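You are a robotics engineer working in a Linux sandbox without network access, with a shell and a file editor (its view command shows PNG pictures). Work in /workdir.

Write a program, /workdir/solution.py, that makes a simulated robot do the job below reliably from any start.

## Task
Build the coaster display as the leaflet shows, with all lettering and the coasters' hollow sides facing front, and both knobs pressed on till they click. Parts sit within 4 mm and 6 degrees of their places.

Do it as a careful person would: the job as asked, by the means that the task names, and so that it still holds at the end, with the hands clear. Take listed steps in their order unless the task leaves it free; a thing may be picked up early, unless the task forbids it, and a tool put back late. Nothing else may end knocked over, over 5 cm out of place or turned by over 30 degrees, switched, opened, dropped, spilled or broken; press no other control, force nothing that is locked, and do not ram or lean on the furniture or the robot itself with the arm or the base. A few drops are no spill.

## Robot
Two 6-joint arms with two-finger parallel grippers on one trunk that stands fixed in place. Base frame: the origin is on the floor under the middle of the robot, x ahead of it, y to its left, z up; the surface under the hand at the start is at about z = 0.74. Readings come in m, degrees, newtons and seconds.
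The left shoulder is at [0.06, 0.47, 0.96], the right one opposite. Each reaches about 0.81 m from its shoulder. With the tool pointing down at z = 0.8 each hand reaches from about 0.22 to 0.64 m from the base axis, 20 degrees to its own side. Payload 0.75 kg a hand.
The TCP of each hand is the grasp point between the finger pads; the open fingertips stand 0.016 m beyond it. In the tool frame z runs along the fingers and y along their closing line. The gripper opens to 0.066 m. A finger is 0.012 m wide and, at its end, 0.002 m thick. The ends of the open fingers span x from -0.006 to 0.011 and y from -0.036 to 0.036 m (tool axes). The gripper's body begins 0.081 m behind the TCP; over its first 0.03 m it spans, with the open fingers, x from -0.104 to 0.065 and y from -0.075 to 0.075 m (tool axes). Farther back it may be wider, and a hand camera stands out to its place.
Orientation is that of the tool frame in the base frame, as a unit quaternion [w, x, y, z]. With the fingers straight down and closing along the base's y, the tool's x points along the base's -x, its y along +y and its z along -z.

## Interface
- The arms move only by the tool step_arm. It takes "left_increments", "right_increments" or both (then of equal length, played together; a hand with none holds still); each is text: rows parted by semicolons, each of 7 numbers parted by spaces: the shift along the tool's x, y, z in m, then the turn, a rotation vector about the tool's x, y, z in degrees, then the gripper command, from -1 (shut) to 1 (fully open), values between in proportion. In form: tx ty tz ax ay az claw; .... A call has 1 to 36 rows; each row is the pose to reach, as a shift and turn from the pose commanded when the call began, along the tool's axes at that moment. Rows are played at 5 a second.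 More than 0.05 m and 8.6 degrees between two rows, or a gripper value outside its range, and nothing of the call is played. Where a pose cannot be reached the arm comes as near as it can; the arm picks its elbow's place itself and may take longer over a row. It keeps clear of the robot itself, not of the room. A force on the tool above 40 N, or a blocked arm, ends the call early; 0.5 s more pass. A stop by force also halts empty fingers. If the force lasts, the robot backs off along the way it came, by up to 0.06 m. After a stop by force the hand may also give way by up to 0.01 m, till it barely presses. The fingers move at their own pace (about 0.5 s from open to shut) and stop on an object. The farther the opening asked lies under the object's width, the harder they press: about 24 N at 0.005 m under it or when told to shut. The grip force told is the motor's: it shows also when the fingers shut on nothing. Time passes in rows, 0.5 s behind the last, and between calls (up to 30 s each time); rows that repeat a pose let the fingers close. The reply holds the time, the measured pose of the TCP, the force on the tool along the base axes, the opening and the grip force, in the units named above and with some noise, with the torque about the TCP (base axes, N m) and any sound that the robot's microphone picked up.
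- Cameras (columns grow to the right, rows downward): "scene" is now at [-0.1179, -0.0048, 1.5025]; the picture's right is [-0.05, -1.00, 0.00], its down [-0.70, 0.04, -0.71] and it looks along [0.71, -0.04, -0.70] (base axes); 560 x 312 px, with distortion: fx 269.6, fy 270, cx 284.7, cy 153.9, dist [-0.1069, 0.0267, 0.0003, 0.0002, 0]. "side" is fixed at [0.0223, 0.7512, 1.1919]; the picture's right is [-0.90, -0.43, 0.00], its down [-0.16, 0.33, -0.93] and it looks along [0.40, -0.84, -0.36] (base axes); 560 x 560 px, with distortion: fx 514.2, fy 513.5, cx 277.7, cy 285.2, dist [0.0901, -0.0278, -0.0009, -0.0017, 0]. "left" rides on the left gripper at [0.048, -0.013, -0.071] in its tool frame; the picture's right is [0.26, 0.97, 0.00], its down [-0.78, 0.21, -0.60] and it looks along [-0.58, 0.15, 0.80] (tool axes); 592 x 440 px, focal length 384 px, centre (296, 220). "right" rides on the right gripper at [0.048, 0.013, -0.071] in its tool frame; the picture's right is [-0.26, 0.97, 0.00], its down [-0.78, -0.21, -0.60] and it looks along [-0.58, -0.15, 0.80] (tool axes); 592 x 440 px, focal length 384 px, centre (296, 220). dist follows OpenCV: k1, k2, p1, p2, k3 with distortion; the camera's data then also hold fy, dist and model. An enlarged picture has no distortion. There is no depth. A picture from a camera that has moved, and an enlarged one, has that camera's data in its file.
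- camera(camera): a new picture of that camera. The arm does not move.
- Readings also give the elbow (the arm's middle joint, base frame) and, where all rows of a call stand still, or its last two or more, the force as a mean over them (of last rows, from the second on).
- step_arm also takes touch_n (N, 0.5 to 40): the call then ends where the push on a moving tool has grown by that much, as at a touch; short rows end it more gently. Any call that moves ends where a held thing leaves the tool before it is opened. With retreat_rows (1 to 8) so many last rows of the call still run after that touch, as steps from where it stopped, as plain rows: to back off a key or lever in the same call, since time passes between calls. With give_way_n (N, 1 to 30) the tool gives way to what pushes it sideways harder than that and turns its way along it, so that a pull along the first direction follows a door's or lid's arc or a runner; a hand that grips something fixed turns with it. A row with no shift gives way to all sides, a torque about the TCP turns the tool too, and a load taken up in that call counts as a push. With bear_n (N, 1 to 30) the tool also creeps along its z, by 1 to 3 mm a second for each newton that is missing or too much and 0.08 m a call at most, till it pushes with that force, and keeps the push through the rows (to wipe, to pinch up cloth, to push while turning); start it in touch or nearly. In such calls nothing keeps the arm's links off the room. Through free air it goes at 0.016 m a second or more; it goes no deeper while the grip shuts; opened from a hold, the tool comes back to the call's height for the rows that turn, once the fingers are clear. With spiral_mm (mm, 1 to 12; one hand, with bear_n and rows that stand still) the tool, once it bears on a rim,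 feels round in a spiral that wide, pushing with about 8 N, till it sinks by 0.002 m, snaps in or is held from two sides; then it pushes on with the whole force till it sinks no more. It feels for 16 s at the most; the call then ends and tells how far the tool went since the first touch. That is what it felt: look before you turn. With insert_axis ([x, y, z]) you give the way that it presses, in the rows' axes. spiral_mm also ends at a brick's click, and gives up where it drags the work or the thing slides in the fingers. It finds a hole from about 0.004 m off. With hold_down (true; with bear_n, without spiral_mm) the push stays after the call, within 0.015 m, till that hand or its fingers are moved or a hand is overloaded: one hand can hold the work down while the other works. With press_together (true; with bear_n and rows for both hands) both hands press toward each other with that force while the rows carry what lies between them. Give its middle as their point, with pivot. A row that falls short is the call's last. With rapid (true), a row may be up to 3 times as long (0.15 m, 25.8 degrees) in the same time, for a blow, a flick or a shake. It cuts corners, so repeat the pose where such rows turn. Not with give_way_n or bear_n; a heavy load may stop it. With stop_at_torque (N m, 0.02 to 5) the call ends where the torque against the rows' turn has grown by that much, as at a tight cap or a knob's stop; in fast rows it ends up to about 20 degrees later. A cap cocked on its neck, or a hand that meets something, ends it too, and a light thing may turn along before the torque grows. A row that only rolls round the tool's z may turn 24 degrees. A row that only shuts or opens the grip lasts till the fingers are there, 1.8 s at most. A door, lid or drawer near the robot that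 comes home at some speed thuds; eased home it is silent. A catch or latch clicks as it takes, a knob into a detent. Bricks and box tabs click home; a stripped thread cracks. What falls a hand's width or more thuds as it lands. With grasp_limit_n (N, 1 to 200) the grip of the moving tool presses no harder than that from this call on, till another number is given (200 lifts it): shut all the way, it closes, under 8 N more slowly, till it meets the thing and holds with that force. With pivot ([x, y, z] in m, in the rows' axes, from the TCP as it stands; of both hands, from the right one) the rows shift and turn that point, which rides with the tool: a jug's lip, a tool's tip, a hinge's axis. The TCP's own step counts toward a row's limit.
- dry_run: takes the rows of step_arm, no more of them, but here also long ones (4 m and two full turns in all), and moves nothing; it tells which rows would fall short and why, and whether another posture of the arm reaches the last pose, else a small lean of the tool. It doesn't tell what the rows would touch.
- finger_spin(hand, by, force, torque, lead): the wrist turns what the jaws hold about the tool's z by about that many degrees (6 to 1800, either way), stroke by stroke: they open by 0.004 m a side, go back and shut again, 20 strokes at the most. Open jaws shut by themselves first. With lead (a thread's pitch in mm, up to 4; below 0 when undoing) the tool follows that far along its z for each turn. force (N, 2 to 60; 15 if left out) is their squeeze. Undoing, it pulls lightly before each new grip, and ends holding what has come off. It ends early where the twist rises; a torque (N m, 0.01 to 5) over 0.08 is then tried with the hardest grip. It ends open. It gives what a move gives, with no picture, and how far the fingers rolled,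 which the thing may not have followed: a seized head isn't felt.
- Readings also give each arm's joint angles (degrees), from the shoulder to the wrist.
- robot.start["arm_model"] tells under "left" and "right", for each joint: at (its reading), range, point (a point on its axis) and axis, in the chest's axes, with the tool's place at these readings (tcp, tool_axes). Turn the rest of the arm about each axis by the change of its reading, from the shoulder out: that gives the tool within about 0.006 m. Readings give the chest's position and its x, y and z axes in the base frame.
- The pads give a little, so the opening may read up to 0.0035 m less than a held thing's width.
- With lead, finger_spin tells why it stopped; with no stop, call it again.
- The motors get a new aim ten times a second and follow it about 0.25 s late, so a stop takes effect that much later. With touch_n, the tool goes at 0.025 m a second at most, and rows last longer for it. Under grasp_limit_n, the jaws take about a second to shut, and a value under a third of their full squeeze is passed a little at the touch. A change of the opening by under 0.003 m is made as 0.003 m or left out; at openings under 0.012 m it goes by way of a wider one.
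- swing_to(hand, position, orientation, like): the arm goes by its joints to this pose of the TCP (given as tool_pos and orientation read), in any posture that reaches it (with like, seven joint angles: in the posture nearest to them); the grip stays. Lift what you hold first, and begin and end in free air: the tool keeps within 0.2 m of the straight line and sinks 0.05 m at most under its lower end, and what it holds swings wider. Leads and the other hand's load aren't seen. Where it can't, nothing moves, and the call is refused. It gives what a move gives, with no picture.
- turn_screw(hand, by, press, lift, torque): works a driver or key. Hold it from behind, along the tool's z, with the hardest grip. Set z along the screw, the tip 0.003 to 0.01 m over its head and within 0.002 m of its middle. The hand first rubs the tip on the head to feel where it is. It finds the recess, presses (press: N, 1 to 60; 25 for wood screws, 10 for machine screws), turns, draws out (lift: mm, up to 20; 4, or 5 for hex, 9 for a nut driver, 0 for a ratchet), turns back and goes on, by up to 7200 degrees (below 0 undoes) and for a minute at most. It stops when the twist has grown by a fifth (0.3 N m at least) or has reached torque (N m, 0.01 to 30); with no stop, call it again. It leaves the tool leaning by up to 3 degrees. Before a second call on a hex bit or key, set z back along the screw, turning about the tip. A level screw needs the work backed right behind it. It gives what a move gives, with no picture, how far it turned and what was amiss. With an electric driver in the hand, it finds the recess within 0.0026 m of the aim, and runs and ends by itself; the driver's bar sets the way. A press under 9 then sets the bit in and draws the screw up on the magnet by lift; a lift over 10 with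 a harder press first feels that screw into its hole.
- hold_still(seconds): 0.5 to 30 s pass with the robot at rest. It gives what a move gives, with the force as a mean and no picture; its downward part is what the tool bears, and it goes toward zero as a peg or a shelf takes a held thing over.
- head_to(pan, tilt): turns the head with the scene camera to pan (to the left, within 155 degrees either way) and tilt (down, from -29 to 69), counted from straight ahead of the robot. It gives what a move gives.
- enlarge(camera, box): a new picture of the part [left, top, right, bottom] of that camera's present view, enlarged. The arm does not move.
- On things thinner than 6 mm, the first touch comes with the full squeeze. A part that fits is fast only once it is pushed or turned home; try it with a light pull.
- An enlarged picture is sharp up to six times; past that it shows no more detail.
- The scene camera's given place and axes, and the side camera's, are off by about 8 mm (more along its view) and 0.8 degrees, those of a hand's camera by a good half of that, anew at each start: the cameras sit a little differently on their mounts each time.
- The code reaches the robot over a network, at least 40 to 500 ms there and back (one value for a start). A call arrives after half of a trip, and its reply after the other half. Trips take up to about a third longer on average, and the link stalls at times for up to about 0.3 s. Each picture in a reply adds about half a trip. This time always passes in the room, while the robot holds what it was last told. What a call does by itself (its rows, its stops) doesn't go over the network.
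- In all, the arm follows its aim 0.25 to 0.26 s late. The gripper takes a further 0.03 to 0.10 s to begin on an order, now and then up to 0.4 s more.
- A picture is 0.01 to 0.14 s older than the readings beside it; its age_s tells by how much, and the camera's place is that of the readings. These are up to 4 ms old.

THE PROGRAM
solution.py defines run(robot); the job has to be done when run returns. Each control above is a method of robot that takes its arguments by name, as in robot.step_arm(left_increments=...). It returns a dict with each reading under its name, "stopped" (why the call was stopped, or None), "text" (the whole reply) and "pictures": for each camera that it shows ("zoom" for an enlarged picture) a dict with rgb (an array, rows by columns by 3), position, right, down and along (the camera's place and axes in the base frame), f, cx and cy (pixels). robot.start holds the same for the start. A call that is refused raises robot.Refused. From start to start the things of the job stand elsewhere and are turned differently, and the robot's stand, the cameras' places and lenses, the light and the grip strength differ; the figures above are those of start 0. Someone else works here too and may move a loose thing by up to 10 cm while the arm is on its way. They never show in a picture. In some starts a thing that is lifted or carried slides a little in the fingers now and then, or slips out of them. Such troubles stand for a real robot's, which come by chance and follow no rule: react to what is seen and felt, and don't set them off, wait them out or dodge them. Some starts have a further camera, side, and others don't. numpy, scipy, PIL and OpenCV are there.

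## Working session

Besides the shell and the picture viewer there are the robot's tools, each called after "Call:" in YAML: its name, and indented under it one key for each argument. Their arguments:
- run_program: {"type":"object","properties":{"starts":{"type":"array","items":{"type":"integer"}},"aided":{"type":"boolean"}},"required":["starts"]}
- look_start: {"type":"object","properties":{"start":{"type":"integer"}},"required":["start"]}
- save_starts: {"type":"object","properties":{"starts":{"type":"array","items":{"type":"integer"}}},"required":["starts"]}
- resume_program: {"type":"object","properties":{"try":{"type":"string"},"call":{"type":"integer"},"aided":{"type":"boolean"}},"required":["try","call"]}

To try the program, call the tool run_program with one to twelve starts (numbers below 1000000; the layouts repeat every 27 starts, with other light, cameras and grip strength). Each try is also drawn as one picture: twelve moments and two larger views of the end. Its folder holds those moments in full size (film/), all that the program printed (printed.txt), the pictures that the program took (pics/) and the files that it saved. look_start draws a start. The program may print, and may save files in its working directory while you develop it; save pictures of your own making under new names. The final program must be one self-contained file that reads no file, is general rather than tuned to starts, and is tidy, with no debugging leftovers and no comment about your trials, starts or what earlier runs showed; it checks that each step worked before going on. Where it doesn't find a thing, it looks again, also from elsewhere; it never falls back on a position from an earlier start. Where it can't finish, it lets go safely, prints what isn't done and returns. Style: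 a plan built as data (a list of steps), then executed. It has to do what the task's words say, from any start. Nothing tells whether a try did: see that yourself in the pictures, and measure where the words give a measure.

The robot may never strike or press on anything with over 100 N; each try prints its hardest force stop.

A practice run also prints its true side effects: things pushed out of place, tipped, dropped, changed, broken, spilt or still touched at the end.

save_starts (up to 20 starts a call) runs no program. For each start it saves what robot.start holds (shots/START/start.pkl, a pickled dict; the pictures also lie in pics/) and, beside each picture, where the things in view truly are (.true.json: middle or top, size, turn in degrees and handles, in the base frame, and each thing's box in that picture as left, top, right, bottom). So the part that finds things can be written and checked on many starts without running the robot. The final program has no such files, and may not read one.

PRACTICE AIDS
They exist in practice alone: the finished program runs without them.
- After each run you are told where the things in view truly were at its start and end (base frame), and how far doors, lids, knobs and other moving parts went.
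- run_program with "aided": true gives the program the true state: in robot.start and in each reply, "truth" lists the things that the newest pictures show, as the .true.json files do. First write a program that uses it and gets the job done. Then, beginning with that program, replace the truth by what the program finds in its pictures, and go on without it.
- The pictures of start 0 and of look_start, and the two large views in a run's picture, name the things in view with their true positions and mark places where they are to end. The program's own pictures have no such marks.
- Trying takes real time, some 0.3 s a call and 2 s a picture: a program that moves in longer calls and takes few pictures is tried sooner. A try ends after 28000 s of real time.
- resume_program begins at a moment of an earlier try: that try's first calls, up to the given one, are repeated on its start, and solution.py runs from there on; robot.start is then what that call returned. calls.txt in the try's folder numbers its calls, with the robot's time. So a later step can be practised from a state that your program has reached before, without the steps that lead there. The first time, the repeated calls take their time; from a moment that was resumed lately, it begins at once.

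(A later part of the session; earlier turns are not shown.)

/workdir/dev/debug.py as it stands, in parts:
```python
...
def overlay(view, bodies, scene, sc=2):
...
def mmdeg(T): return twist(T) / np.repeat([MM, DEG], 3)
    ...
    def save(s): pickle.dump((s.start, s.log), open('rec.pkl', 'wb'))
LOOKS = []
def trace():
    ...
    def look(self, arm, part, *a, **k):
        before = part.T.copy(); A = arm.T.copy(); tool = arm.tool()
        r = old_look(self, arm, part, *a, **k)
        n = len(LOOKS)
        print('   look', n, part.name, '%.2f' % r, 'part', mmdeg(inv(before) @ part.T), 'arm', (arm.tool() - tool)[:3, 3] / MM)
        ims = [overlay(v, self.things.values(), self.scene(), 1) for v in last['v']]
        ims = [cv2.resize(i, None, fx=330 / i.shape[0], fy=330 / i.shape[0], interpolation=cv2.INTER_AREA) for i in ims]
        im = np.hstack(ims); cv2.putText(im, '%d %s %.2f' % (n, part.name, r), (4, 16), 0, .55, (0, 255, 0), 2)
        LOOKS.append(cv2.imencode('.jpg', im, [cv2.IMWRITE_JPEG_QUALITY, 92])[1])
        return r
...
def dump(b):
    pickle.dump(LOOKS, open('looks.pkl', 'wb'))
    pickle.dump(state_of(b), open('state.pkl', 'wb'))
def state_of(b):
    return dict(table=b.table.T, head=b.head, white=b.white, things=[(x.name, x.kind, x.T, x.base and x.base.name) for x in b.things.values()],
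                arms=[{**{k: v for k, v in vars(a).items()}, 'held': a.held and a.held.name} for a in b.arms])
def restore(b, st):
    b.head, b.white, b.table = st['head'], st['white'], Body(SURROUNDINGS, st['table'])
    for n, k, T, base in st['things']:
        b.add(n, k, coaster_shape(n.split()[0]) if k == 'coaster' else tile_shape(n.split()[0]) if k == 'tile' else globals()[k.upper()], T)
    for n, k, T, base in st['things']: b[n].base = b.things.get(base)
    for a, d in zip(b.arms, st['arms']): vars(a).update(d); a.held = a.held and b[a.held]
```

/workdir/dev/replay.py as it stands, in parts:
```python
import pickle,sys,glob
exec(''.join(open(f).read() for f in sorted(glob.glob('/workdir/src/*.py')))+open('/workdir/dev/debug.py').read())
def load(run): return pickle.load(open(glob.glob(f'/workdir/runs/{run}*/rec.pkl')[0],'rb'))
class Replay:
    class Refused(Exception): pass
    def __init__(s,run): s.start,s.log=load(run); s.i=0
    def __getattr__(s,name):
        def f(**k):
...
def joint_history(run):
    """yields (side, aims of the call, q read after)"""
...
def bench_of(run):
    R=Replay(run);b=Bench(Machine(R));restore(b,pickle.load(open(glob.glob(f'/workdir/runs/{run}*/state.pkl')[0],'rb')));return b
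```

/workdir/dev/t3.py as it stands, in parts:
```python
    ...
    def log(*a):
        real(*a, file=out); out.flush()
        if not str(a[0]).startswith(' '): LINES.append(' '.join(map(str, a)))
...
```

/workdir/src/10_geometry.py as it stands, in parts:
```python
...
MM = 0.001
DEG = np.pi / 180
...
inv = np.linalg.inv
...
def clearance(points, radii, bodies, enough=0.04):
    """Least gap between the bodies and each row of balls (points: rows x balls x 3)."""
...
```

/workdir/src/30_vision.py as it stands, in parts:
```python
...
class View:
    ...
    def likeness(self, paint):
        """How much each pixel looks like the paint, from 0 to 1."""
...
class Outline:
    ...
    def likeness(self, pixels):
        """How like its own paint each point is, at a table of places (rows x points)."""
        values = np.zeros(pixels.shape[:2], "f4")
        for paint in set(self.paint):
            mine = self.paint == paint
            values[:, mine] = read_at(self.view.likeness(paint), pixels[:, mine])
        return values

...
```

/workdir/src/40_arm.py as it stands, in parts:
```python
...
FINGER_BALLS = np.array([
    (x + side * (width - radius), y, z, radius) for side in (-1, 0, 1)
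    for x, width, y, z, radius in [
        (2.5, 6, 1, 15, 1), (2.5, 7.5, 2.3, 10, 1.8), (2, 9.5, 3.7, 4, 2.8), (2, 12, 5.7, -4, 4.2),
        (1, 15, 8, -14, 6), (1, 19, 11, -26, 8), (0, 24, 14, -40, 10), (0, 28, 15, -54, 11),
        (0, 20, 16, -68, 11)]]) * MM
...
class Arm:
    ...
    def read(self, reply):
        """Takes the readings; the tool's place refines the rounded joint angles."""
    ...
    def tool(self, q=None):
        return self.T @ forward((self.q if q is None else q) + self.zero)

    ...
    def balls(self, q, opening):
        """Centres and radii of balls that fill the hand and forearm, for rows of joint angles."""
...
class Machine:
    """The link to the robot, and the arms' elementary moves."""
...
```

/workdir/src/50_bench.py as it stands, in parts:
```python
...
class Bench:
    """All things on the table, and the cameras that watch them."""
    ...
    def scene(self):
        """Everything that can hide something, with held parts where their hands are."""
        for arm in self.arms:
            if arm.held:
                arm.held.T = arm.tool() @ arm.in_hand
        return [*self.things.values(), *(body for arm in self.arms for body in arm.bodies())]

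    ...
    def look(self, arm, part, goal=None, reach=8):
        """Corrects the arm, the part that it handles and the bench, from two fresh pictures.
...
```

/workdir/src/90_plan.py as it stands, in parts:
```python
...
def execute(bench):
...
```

View /workdir/dev/a.png

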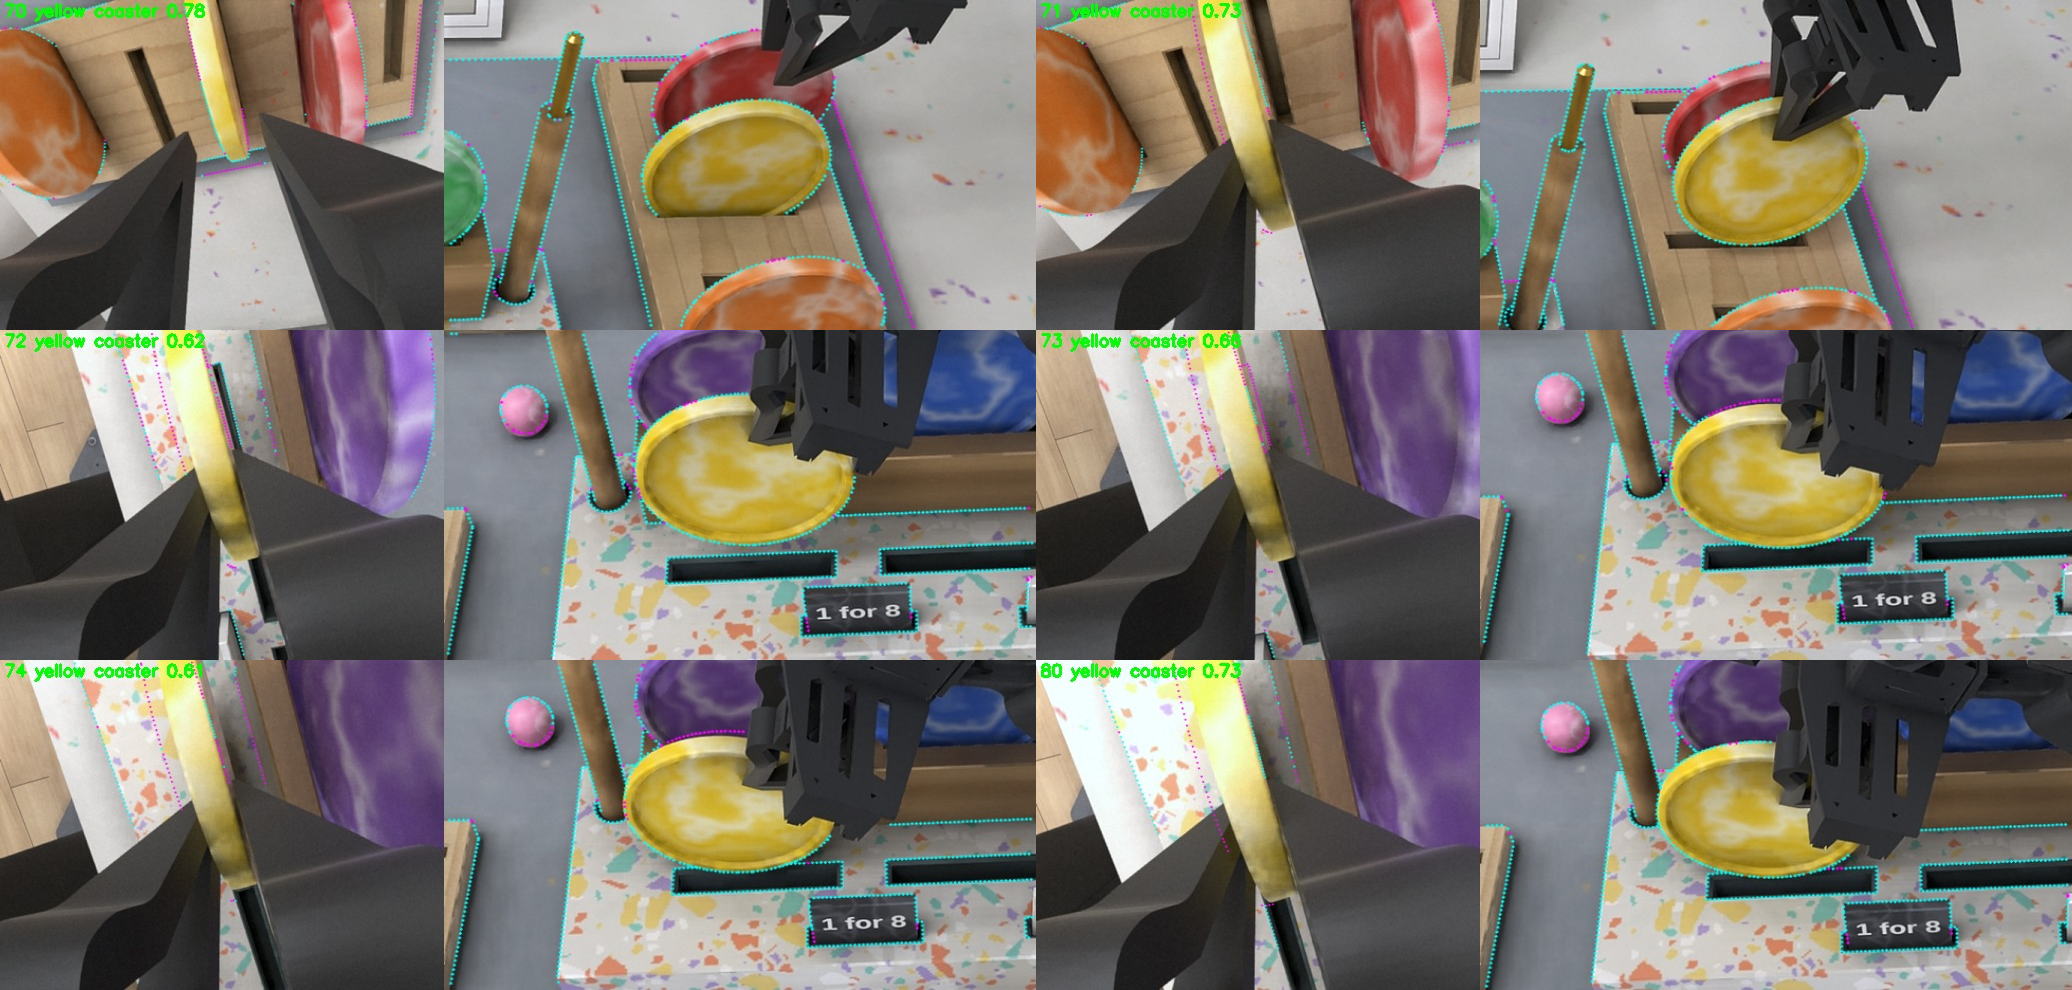

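```bash
cd /workdir && cat > dev/x.py <<'EOF'
exec(open('/workdir/dev/replay.py').read())
b=bench_of('019'); arm=b.arms[1]
print(arm.q/DEG, mmdeg(inv(b['plinth'].T)@arm.tool()), arm.tool()[:3,:3])
R=Replay('019')
qs=[(q,r) for s,old,aims,q,r in joint_history('019') if s=='right']
for q,r in qs[-75::6]:
    c,rad=arm.balls(q[None],0.007)
    out=[]
    for n,t in b.things.items():
        if t is arm.held: continue
        g=np.array([clearance(c[:,i:i+1],rad[i:i+1],[t])[0] for i in range(len(rad))])
        if g.min()<0.02: out.append((n,int(g.argmin()),round(g.min()*1000,1)))
    print(q/DEG,r['right_wrist_force'],out)
print(len(rad), len(FINGER_BALLS))
EOF
python dev/x.py; tail -5 runs/019_start1/printed.txt
```

```text
[ 58.65  52.67  45.49   6.89  62.4  144.5 ] [  -7.64   92.22   76.75 -118.82 -118.18  -28.73] [[-0.05  0.99  0.1 ]
 [ 0.93  0.01  0.36]
 [ 0.35  0.11 -0.93]]
[ 16.48  26.34  85.6    6.29  67.83 102.8 ] [0.4, 0.2, 1.9] []
[ 16.97  29.89  89.08   6.49  61.09 102.9 ] [-0.6, -0.7, 1.0] []
[ 56.91  48.48  49.32  12.7   60.83 142.  ] [-1.2, -1.4, -0.3] [('purple coaster', 23, np.float64(19.2))]
[ 57.6   48.4   52.59  11.1   56.59 143.1 ] [0.0, -0.9, 3.0] [('purple coaster', 24, np.float64(17.8))]
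[ 57.49  48.53  53.11  12.2   54.19 142.6 ] [-4.3, -4.9, 14.6] [('purple coaster', 24, np.float64(15.9))]
[ 57.47  48.57  53.73  12.19  53.93 142.5 ] [-1.6, -2.4, 1.5] [('purple coaster', 24, np.float64(16.5))]
[ 57.56  46.93  55.45  10.99  54.47 141.6 ] [3.4, 5.8, -1.7] [('purple coaster', 15, np.float64(18.8))]
[ 57.58  47.46  55.9   11.4   52.32 141.2 ] [-0.8, -1.7, 7.5] [('purple coaster', 6, np.float64(17.3))]
[ 57.58  47.7   55.93  11.69  51.23 141.2 ] [-3.2, -2.6, 12.9] [('purple coaster', 6, np.float64(16.3))]
[ 58.63  52.19  44.91   6.71  64.21 144.4 ] [3.1, 4.3, 2.3] [('purple coaster', 6, np.float64(18.4))]
[ 58.6   51.79  46.1    7.    62.3  144.3 ] [-4.6, -6.9, 10.4] [('purple coaster', 6, np.float64(17.7))]
[ 58.72  51.74  47.08   7.21  60.11 144.4 ] [-5.8, -7.7, 20.0] [('purple coaster', 6, np.float64(17.7))]
[ 58.41  52.25  47.61   7.2   59.13 144.3 ] [-5.7, -9.0, 21.1] [('purple coaster', 16, np.float64(14.6)), ('riser', 0, np.float64(20.0))]
86 27
yellow coaster right 0.93 602 | FAILED the yellow coaster does not go in
```

View /workdir/runs/019_start1/film.png

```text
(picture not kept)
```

```bash
cd /workdir && cat > dev/x.py <<'EOF'
exec(open('/workdir/dev/replay.py').read())
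b=bench_of('019'); arm=b.arms[1]
H=[x for x in joint_history('019') if x[0]=='right']
for s,old,aims,q,r in H[-64:-34]:
    T=inv(b['plinth'].T)@arm.tool(q)@arm.in_hand
    print(len(aims),'aim-q',(aims[-1]-q)/DEG,'q',q/DEG,'pos',T[:3,3]/MM,r['right_wrist_force'],r['right_moment'])
EOF
python dev/x.py; python -c "
import cv2
a=cv2.imread('/workdir/runs/019_start1/film/11_1399s.png'); print(a.shape)
"; ls runs/019_start1/pics | tail -5
```

```text
32 aim-q [ 0.28 -0.6  -0.95 -0.16 -0.49  0.57] q [ 56.79  47.2   49.46  13.19  63.16 140.9 ] pos [-14.33 105.63  93.58] [-4.1, -7.1, -1.4] [-0.02, 0.05, 0.06]
6 aim-q [ 0.51 -0.89  0.15 -0.2  -0.68  0.71] q [ 56.91  48.48  49.32  12.7   60.83 142.  ] pos [ -9.16 110.89  83.26] [-1.2, -1.4, -0.3] [-0.07, 0.03, 0.03]
4 aim-q [ 0.04 -1.24  0.06  0.15 -0.46 -0.12] q [ 57.11  48.49  50.55  12.3   59.96 142.2 ] pos [-10.99 109.37  75.75] [0.1, 1.5, -1.2] [-0.07, 0.02, -0.06]
4 aim-q [ 0.08 -1.46  0.06 -0.28 -0.2   0.09] q [ 57.51  48.52  51.91  11.4   57.7  143.1 ] pos [-10.64 111.37  69.19] [1.3, 1.3, 0.1] [-0.09, 0.06, -0.05]
4 aim-q [ 0.08 -1.37 -0.07 -0.25 -0.09  0.1 ] q [ 57.51  48.48  52.33  11.4   57.23 143.  ] pos [-10.52 111.14  67.5 ] [2.0, 4.5, 2.2] [-0.13, 0.08, -0.03]
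4 aim-q [ 0.08 -1.19 -0.02 -0.22 -0.25  0.  ] q [ 57.51  48.39  52.53  11.4   57.04 143.  ] pos [-10.49 111.07  67.53] [-2.1, -3.4, 1.5] [0.18, 0.02, 0.01]
4 aim-q [-0.01 -1.01  0.17  0.13 -0.42 -0.19] q [ 57.59  48.35  52.61  11.1   56.82 143.1 ] pos [-10.2  111.37  67.55] [-0.8, -0.6, 2.1] [-0.04, 0.04, 0.02]
4 aim-q [-0.02 -0.87  0.49  0.24 -0.62 -0.29] q [ 57.6   48.4   52.59  11.1   56.59 143.1 ] pos [ -9.77 112.09  67.55] [0.0, -0.9, 3.0] [-0.1, 0.06, 0.01]
4 aim-q [-0.03 -0.62  0.67  0.27 -0.56 -0.39] q [ 57.61  48.37  52.75  11.2   56.06 143.1 ] pos [ -9.23 113.17  67.71] [1.0, 1.7, 5.7] [-0.15, 0.11, -0.01]
4 aim-q [ 0.02 -0.25  0.58  0.1  -0.15 -0.08] q [ 57.56  48.26  53.2   11.49  55.21 142.7 ] pos [ -8.53 114.19  67.54] [0.8, -0.3, 8.1] [-0.1, 0.11, 0.05]
4 aim-q [ 0.03  0.08  0.79  0.05 -0.21 -0.18] q [ 57.54  48.25  53.3   11.61  54.92 142.7 ] pos [ -8.27 114.76  67.54] [-3.0, -4.8, 8.4] [0.1, -0.11, -0.04]
4 aim-q [ 0.08  0.41  1.01 -0.07 -0.08 -0.28] q [ 57.5   48.29  53.41  11.8   54.41 142.7 ] pos [ -7.39 115.76  67.43] [0.4, -1.2, 14.8] [-0.13, 0.19, 0.01]
4 aim-q [ 0.15  0.82  1.24 -0.44 -0.15  0.13] q [ 57.43  48.28  53.52  12.21  54.13 142.2 ] pos [ -7.36 116.35  67.43] [-0.8, -1.6, 15.9] [-0.12, 0.17, 0.09]
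13 aim-q [ 0.08  0.57  1.66 -0.44 -0.21 -0.27] q [ 57.49  48.53  53.11  12.2   54.19 142.6 ] pos [ -7.3  117.77  67.42] [-4.3, -4.9, 14.6] [0.2, 0.03, 0.05]
17 aim-q [ 0.18  0.77  1.08 -0.44  0.11  0.03] q [ 57.39  48.33  53.68  12.2   53.87 142.3 ] pos [ -6.85 116.22  66.27] [-0.4, -1.0, 16.0] [-0.05, 0.19, 0.06]
21 aim-q [ 0.26  0.56  1.38 -0.24 -0.52 -0.27] q [ 57.31  48.54  53.38  12.    54.51 142.6 ] pos [ -6.47 114.48  64.59] [-4.6, -5.2, 14.0] [0.21, 0.07, 0.0]
4 aim-q [ 0.26  0.7   1.64 -0.28 -0.86 -0.17] q [ 57.31  48.59  53.34  12.1   54.44 142.4 ] pos [ -6.49 114.93  64.53] [-2.0, -4.6, 16.5] [-0.03, 0.22, 0.14]
25 aim-q [ 0.2   0.81  1.11 -0.47 -0.19 -0.07] q [ 57.37  48.48  53.87  12.29  53.77 142.3 ] pos [ -7.28 115.59  63.46] [-2.3, -1.3, 15.2] [-0.16, 0.21, -0.01]
28 aim-q [ 0.14  0.82  0.97 -0.29  0.05 -0.17] q [ 57.44  48.47  54.01  12.11  53.53 142.4 ] pos [ -7.23 115.76  62.88] [-3.0, -5.4, 14.6] [0.2, 0.08, -0.02]
8 aim-q [-0.06 -1.05  0.02 -0.13 -0.39  0.01] q [ 57.47  48.57  53.73  12.19  53.93 142.5 ] pos [ -8.1  115.95  63.02] [-1.6, -2.4, 1.5] [0.08, -0.08, -0.06]
4 aim-q [-0.04 -1.71 -0.72 -0.24  0.2   0.52] q [ 57.46  48.57  53.32  11.79  55.53 142.5 ] pos [ -9.69 112.38  62.77] [-0.3, -0.7, -0.7] [0.07, 0.0, 0.05]
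2 aim-q [-0.04 -2.4  -0.47  0.05 -0.37  0.11] q [ 57.46  48.61  51.27  11.09  60.06 143.3 ] pos [-13.29 106.12  68.44] [0.1, -1.1, -3.7] [0.05, -0.02, 0.02]
8 aim-q [ 0.32 -2.92  0.65  0.17 -0.91 -0.69] q [ 57.46  47.78  53.31  10.59  56.22 141.9 ] pos [ -7.6  109.48  69.88] [5.5, 8.6, -1.2] [-0.07, 0.1, -0.04]
4 aim-q [ 0.07 -2.78  0.13  0.14 -0.25 -0.16] q [ 57.57  47.05  55.02  10.79  55.04 141.8 ] pos [-10.13 108.39  68.58] [4.8, 8.3, -2.0] [-0.15, 0.04, -0.01]
4 aim-q [ 0.09 -2.5   0.17 -0.01 -0.56 -0.06] q [ 57.55  46.97  55.14  10.99  55.05 141.6 ] pos [-10.71 108.22  68.79] [3.7, 6.4, -1.1] [-0.14, 0.03, -0.01]
4 aim-q [ 0.08 -2.21  0.06  0.01 -0.36 -0.15] q [ 57.56  46.93  55.45  10.99  54.47 141.6 ] pos [-10.11 108.73  68.2 ] [3.4, 5.8, -1.7] [-0.09, 0.03, 0.02]
4 aim-q [ 0.07 -1.88  0.21  0.04 -0.6  -0.24] q [ 57.57  46.9   55.47  10.99  54.36 141.6 ] pos [ -9.98 109.04  68.57] [1.3, 1.1, -1.0] [-0.02, -0.03, 0.01]
4 aim-q [ 0.03 -1.53 -0.11  0.17 -0.45  0.07] q [ 57.6   46.89  56.    10.9   53.8  141.2 ] pos [-10.28 108.59  65.84] [-1.8, -1.7, -2.1] [0.07, -0.01, 0.02]
4 aim-q [ 0.04 -1.14  0.03  0.25 -0.53 -0.03] q [ 57.59  46.88  56.    10.9   53.5  141.2 ] pos [ -9.49 109.36  66.46] [-0.3, 0.1, 0.1] [-0.11, 0.02, 0.04]
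4 aim-q [ 0.06 -0.88  0.12 -0.06 -0.43 -0.12] q [ 57.57  47.05  56.1   11.29  53.01 141.2 ] pos [ -9.47 110.61  65.01] [0.6, 0.9, 0.8] [-0.12, 0.04, -0.02]
(400, 640, 3)
734_zoom.png
754_right.json
754_right.png
755_zoom.json
755_zoom.png
```

```bash
cd /workdir && python - <<'EOF'
import re
s=open('dev/debug.py').read()
s=s.replace("""        before = part.T.copy(); A = arm.T.copy(); tool = arm.tool()
""","""        before = part.T.copy(); A = arm.T.copy(); tool = arm.tool()
        R = self.machine.robot
        STATES.append((pickle.dumps(state_of(self)), R.i if hasattr(type(R), 'is_replay') else len(R.log), arm.side, part.name, a, k))
""").replace("LOOKS = []","LOOKS = []; STATES = []").replace("""    pickle.dump(LOOKS, open('looks.pkl', 'wb'))
""","""    pickle.dump(LOOKS, open('looks.pkl', 'wb')); pickle.dump(STATES, open('states.pkl', 'wb'))
""")
open('dev/debug.py','w').write(s)
s=open('dev/replay.py').read()
s=s.replace("    class Refused(Exception): pass\n","    class Refused(Exception): pass\n    is_replay=True\n")
s+='''
_cache={}
def at_look(run,n):
    """bench just before look n, and a function that redoes the look"""
    if run not in _cache: _cache[run]=(Replay(run),pickle.load(open(glob.glob(f'/workdir/runs/{run}*/states.pkl')[0],'rb')))
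    R,S=_cache[run]; st,i,side,name,a,k=S[n]
    R.i=i; b=Bench(Machine(R)); restore(b,pickle.loads(st))
    b.lens=[r for nm,kk,r in R.log[:i] if nm=='camera' and kk['camera']=='scene'][-1]['pictures']['scene']
    arm=[x for x in b.arms if x.side==side][0]
    return b,arm,b[name],a,k
'''
open('dev/replay.py','w').write(s)
EOF
cat > dev/x.py <<'EOF'
exec(open('/workdir/dev/replay.py').read())
import os,time
os.chdir(glob.glob('/workdir/runs/019*')[0])
R=Replay('019'); trace(); b=Bench(Machine(R)); real=print
print=lambda *a:None
t=time.time()
try: execute(b)
except Failed as f: real(f)
finally: pickle.dump(STATES, open('states.pkl', 'wb')); real(len(STATES),time.time()-t)
EOF
python dev/x.py
```

```text
the yellow coaster does not go in
81 51.977338790893555
```

```bash
cd /workdir && cat > dev/one.py <<'EOF'
exec(open('/workdir/dev/replay.py').read())
# usage: one.py run n1 n2 ... : redo looks, large overlay and likeness
ims=[]
for n in sys.argv[2:]:
    b,arm,part,a,k=at_look(sys.argv[1],int(n))
    old=fit; V={}
    def f(views,*aa,**kk): V['v']=views; return old(views,*aa,**kk)
    fit=f; b.scene(); before=part.T.copy()
    r=b.look(arm,part,*a,**k); fit=old
    print(n,part.name,r,mmdeg(inv(before)@part.T))
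    for v in V['v']:
        im=overlay(v,[part,b['plinth']],b.scene(),2); ims.append(cv2.resize(im,None,fx=660/im.shape[0],fy=660/im.shape[0],interpolation=cv2.INTER_AREA))
    v=V['v'][0]; ims.append(cv2.resize(cv2.cvtColor((v.likeness(part.shape.paint[0])*255).astype('u1'),8),None,fx=1.5,fy=1.5)[:, 150:700])
rows=[np.hstack(ims[i:i+3]) for i in range(0,len(ims),3)]
cv2.imwrite('/workdir/dev/a.png',np.vstack(rows))
EOF
python dev/one.py 019 71 73
```

```text
71 yellow coaster 0.7257914 [-2.35  0.59  1.75 -0.12  3.18  0.32]
73 yellow coaster 0.67070055 [-1.61 -0.61  3.28 -0.01  1.29  0.29]
```

View /workdir/dev/a.png

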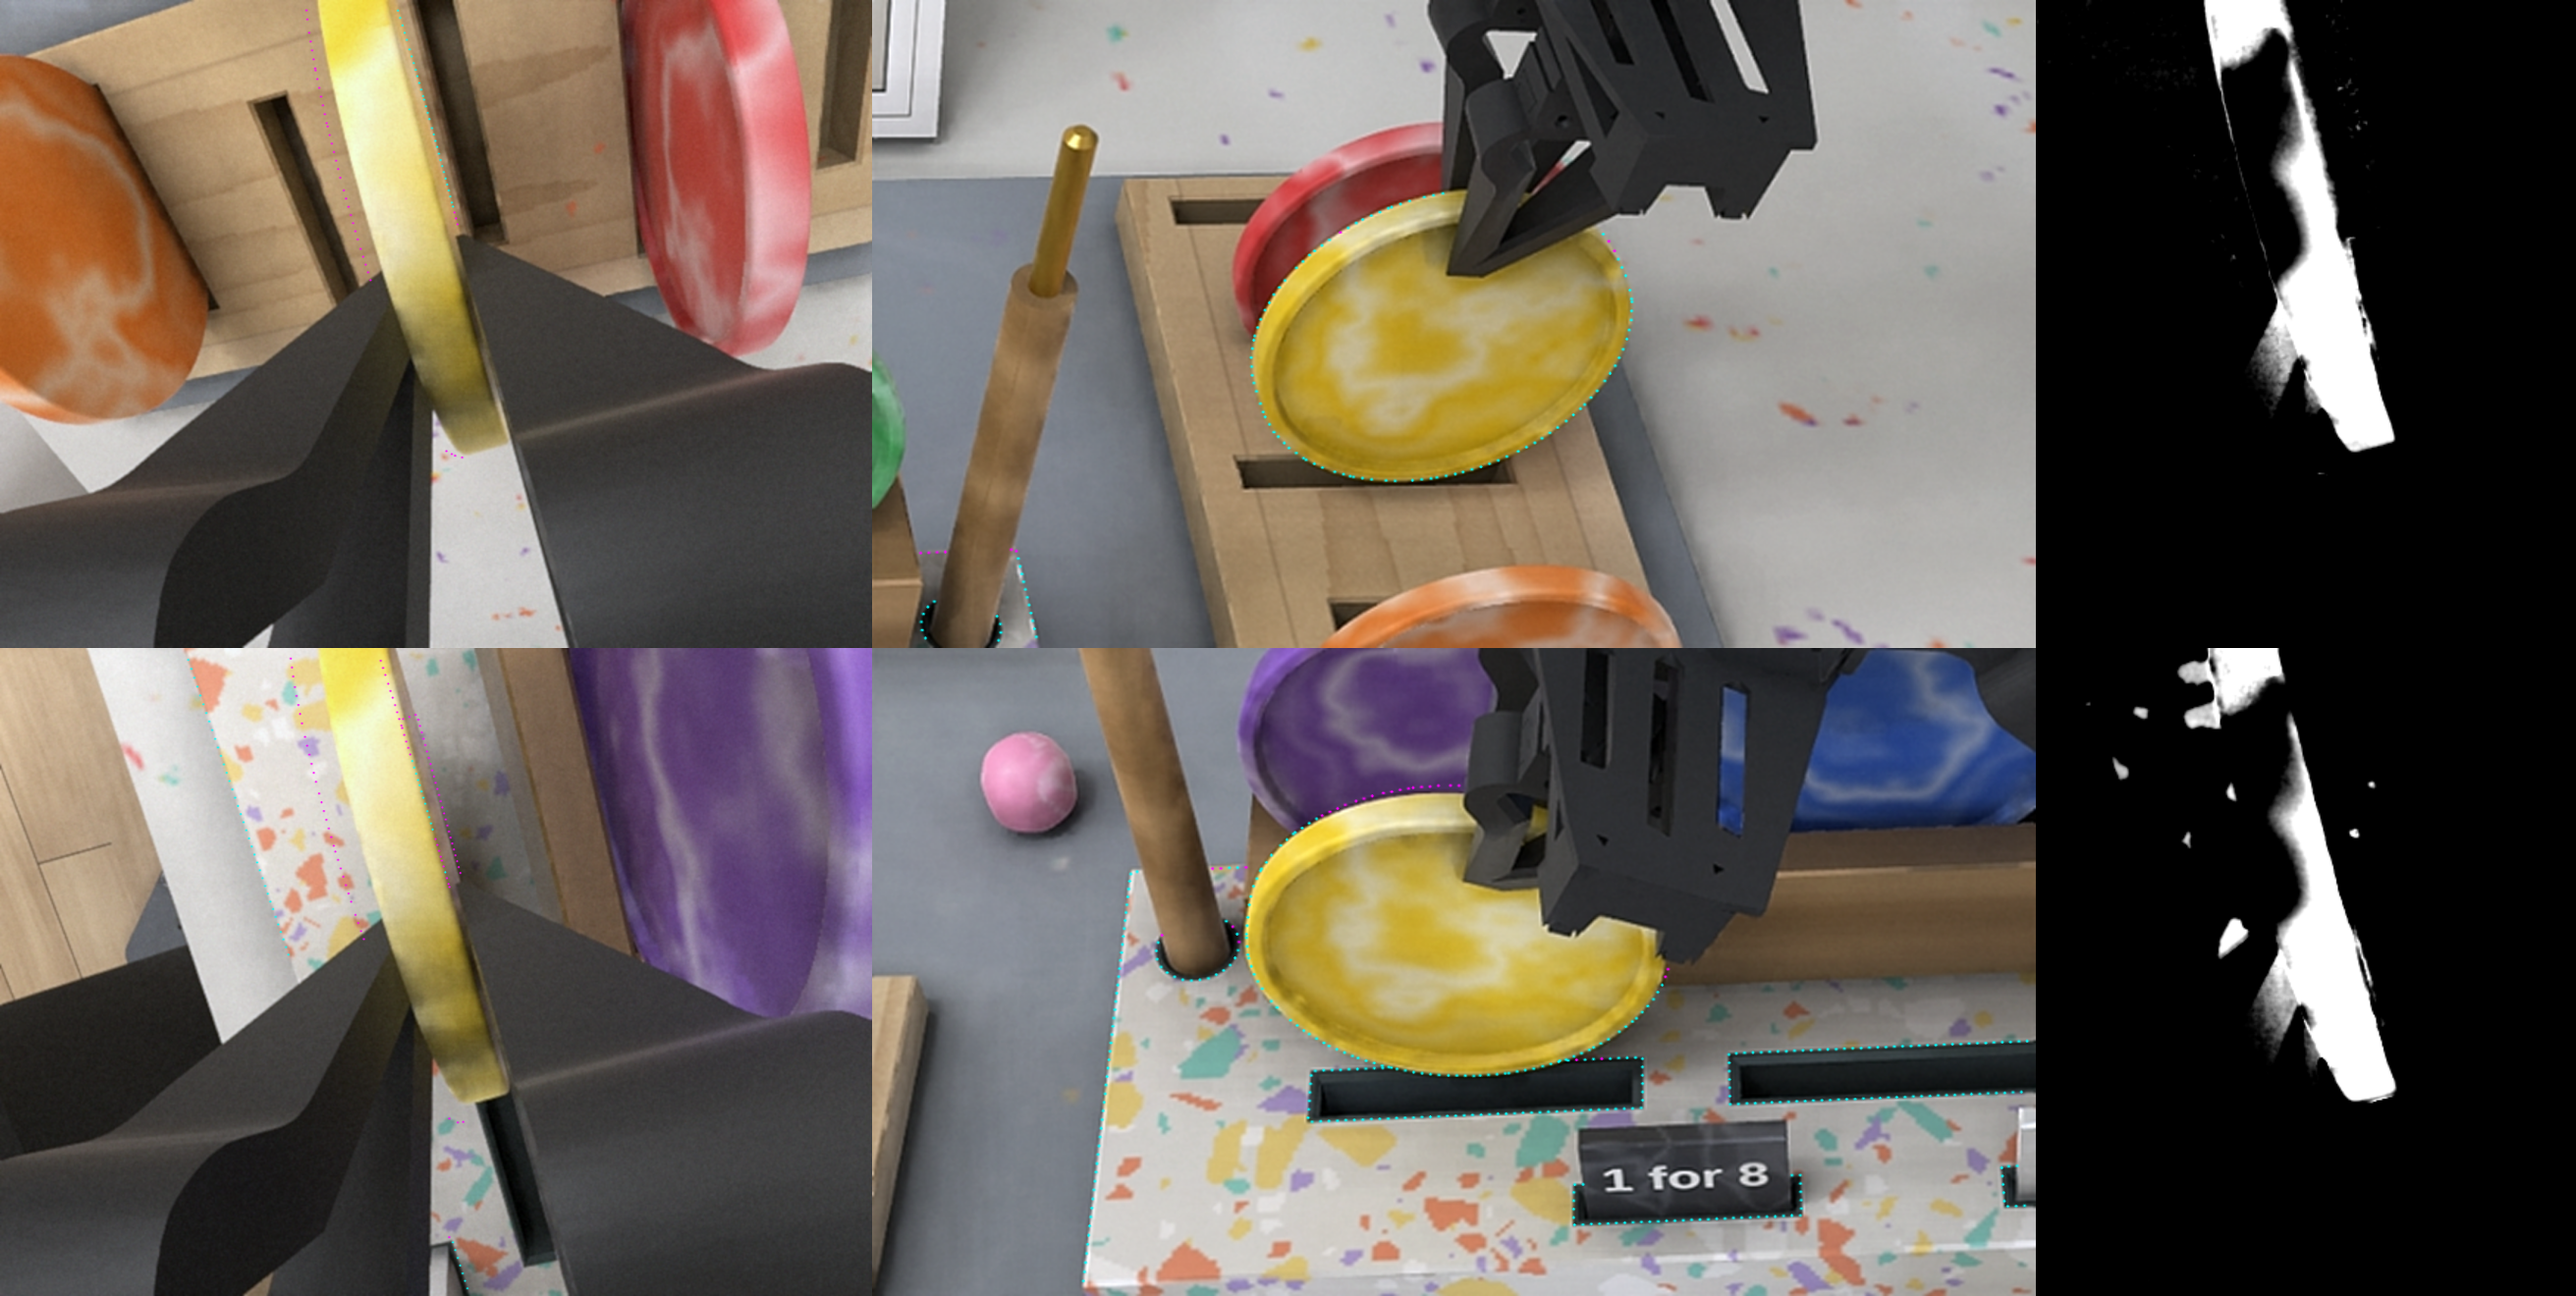

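```bash
cd /workdir && cat > dev/x.py <<'EOF'
exec(open('/workdir/dev/replay.py').read())
S=pickle.load(open(glob.glob(f'/workdir/runs/{sys.argv[1]}*/states.pkl')[0],'rb'))
last=None
for n,(st,i,side,name,a,k) in enumerate(S):
    st=pickle.loads(st); d=st['arms'][side=='right']
    if not d['held']: continue
    H=d['in_hand']; kind=[t[1] for t in st['things'] if t[0]==name][0]
    tcp=inv(H)[:3,3]; cl=inv(H)[:3,1]
    ax=(H[:3,2] if kind in('post','knob') else H[:3,0])
    if kind in ('post','knob'): off=(H[:3,3]+H[:3,2]*tcp[2])[1]; t=[np.degrees(ax[1])]
    else: off=-tcp[0]*np.sign(ax[1]); t=np.degrees(ax[[0,2]]*np.sign(ax[1]))
    print(('\n%-15s %5s'%(name,side) if name!=last else ''),'| %.1f'%(off/MM),np.round(t,1),end=''); last=name
EOF
python dev/x.py 019
```

```text
sign             left | 0.9 [-0.1 -0.3] | -0.3 [ 0.2 -1. ] | -0.3 [ 0.5 -1.7] | -0.4 [ 0.5 -1.6]
riser           right | -0.1 [ 0.1 -0. ] | 0.3 [ 0.3 -0.6] | 0.2 [0.  0.3] | 0.2 [0.  0.3] | 0.0 [-0.1 -0.1] | 0.2 [0.  0.2] | 0.2 [ 0.2 -0.2] | 0.2 [ 0.1 -0.4]
post 1           left | -1.7 [0.3] | -0.2 [-1.2] | -0.2 [-0.8] | -0.2 [-0.7]
post 2           left | 1.1 [-0.1] | -0.9 [-1.8] | -0.5 [-0.7] | -0.5 [-0.5]
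white tile       left | 0.5 [ 0.4 -0.2] | 0.1 [1.1 0.4] | -0.0 [0.7 0.3] | -0.1 [ 0.6 -0.2]
black tile       left | -0.3 [0.3 0.1] | -0.4 [ 0.2 -0. ] | -0.2 [ 0.3 -0.1] | -0.5 [0.2 2.7] | -0.4 [0.1 2.7] | -0.6 [0.1 3.1] | -0.8 [0.2 5.3] | -0.8 [-0.   5.3] | -0.5 [-0.1  4.4] | -0.3 [-0.3  5.4]
purple coaster  right | -2.3 [0.1 0.6] | -0.9 [-0.5  2.7] | -0.3 [0.2 4.2] | -0.1 [0.3 4.3]
blue coaster    right | -2.4 [0.3 0.4] | -0.4 [-0.2  4.8] | 0.0 [0.2 4.8] | 0.1 [0.2 4.8]
green coaster   right | -0.2 [0.1 0.1] | -0.3 [0.4 2.7] | -0.2 [0.4 3.6] | -0.1 [0.5 3.7]
yellow coaster  right | -1.9 [0.1 0.5] | -1.7 [0.2 3.6] | -2.1 [0.7 4.4] | -2.4 [0.8 5.7] | -2.6 [0.9 5.7] | -2.7 [-0.9  6.4] | -2.8 [-0.5  6.4] | -3.0 [-0.5  6. ] | -3.1 [-0.8  6.4] | -3.3 [-0.8  6.5]
```

```bash
cd /workdir && awk '/^black tile/,/^purple/' runs/019_start1/log.txt | cut -c1-130
```

```text
black tile left 0.03 378
   look 40 black tile 0.97 part [ 0.2   0.62 -0.29  0.01  0.99 -0.4 ] arm [-0.43  0.5  -1.  ]
  grip 0.0051 [ 0.44  0.3   0.05 -0.11 -0.01  0.29]
   look 41 black tile 0.75 part [-1.27  1.48 27.36  0.4   0.82  0.22] arm [ 1.09  0.26 -0.07]
   look 42 black tile 0.69 part [ -76.06 -249.48   45.1    -1.48   -0.92    0.82] arm [-0.44  0.14  0.72]
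   look 43 black tile 0.53 part [  3.67   3.82 -22.93   0.61  -2.82   0.52] arm [ 0.36 -0.06 -0.32]
   entry [-1.94  3.47 15.3   0.6  -0.13 -0.4 ] [-2.3  3.4  0.3]
   15 [-1.61  1.03 14.96  0.09 -0.16 -0.22] [-0.6  2.8  0.6]
   12 [ 0.08  0.93 12.69 -0.05 -0.25 -0.02] [-1.3  2.   1.4]
   9 [ 0.33  0.87  9.21  0.03 -0.22  0.01] [-0.7  2.7  0.2]
   6 [ 0.55  0.84  4.92  0.08 -0.13 -0.17] [-0.9  2.2  0.2]
   3 [ 0.81  0.44  3.6   0.01 -0.06 -0.05] [-0.8  0.   0.7]
   0 [ 0.77 -0.34  2.99 -0.17 -0.21 -0.09] [-0.4  1.   5.2]
   wiggle [ 0.77 -0.43  2.89 -0.18 -0.21 -0.1 ] [-1.3  3.1  7.2]
   wiggle [ 0.87 -0.45  2.9  -0.16 -0.2   0.01] [-1.8  2.4  6.7]
   wiggle [ 0.77 -0.44  2.89 -0.15 -0.19  0.  ] [-2.1  2.2  6.3]
   wiggle [ 0.76 -0.43  2.88 -0.1  -0.16 -0.21] [-4.   4.4  5.3]
   wiggle [ 0.89 -0.48  2.78 -0.21 -0.23  0.02] [-2.9  4.8  7.8]
   look 44 black tile 0.61 part [ -2.04  -0.93 -20.22   0.4    2.77  -0.29] arm [ 0.75  0.15 -0.34]
   seen [ 1.42 -0.25  2.62  0.13 -0.18 -0.19] [-2.9  4.8  7.8]
   look 45 black tile 0.43 part [-0.49  0.08 15.42 -1.04 -0.46 -0.05] arm [-0.27 -0.41  1.2 ]
   look 46 black tile 0.55 part [ 4.94 -7.14 -8.07 -1.86 -2.61  0.37] arm [ 0.31  0.01 -0.15]
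   entry [ 0.6   0.38 15.99 -0.13 -0.21 -0.19] [-2.5  5.   7. ]
   9 [ 2.68  0.42  9.77 -0.06 -0.17  0.09] [-0.7  2.3  1.1]
   6 [ 2.89 -0.23  6.53 -0.11 -0.25  0.3 ] [0.4 1.  2. ]
   3 [ 2.83  0.05  4.95 -0.25 -0.15  0.11] [0.5 1.3 2.2]
   0 [ 2.89 -0.03  4.43 -0.3  -0.1   0.1 ] [-1.5  5.1  5.7]
   wiggle [ 2.84  0.02  4.14 -0.22 -0.04  0.19] [-2.4  7.1  9. ]
   wiggle [ 2.95 -0.2   4.04 -0.38 -0.04  0.21] [-0.6  1.2 12.1]
   wiggle [ 2.84 -0.08  4.04 -0.35 -0.01  0.4 ] [-1.3  2.5 10.1]
   wiggle [ 2.64 -0.16  4.08 -0.23  0.06  0.24] [-3.3  6.4  8.5]
   wiggle [ 2.84 -0.18  3.93 -0.26 -0.07  0.39] [-2.3  5.9  9.3]
   look 47 black tile 0.56 part [ -0.43   1.77 -17.36   1.05   2.38  -0.03] arm [ 0.4  -0.24  0.29]
   seen [ 3.17 -0.41  4.32 -0.25 -0.03  0.35] [-2.3  5.9  9.3]
   look 48 black tile 0.43 part [-2.85  2.07 11.5   0.66  1.03 -0.46] arm [-0.06 -0.23  0.71]
   look 49 black tile 0.57 part [ 4.41 -7.   -7.25 -1.43 -3.3   0.22] arm [ 0.31 -0.    0.06]
   entry [ 0.96  0.08 13.26 -0.13 -0.67 -0.52] [-1.6  2.4  1.4]
   6 [ 2.38  0.98  9.96 -0.19 -0.33  0.04] [0.1 2.4 1.4]
   3 [ 2.55  0.21  7.07 -0.32 -0.44 -0.13] [ 1.3 -0.2  1.2]
   0 [ 2.53  0.33  5.32 -0.4  -0.52  0.12] [-0.2  1.2  1.3]
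   -3 [ 2.63  0.76  2.36 -0.19 -0.4  -0.05] [-0.5  0.7  5.4]
   -6 [ 2.34 -0.18  1.94 -0.39 -0.47 -0.03] [-0.7  1.2  5.2]
   look 50 black tile 0.67 part [ -0.4    1.37 -16.95   0.29   1.23  -0.09] arm [ 0.68 -0.37  0.15]
   seen [ 2.98  0.07  2.1   0.07 -0.45 -0.1 ] [-0.7  1.2  5.2]
   look 51 black tile 0.91 part [-0.43 -0.2   0.49  0.02 -0.76 -0.05] arm [ 0.8   0.34 -0.01]
  left 0.91285247 [-0.36 -0.39  0.47  0.01 -0.76 -0.07]
purple coaster right 0.20 469
```

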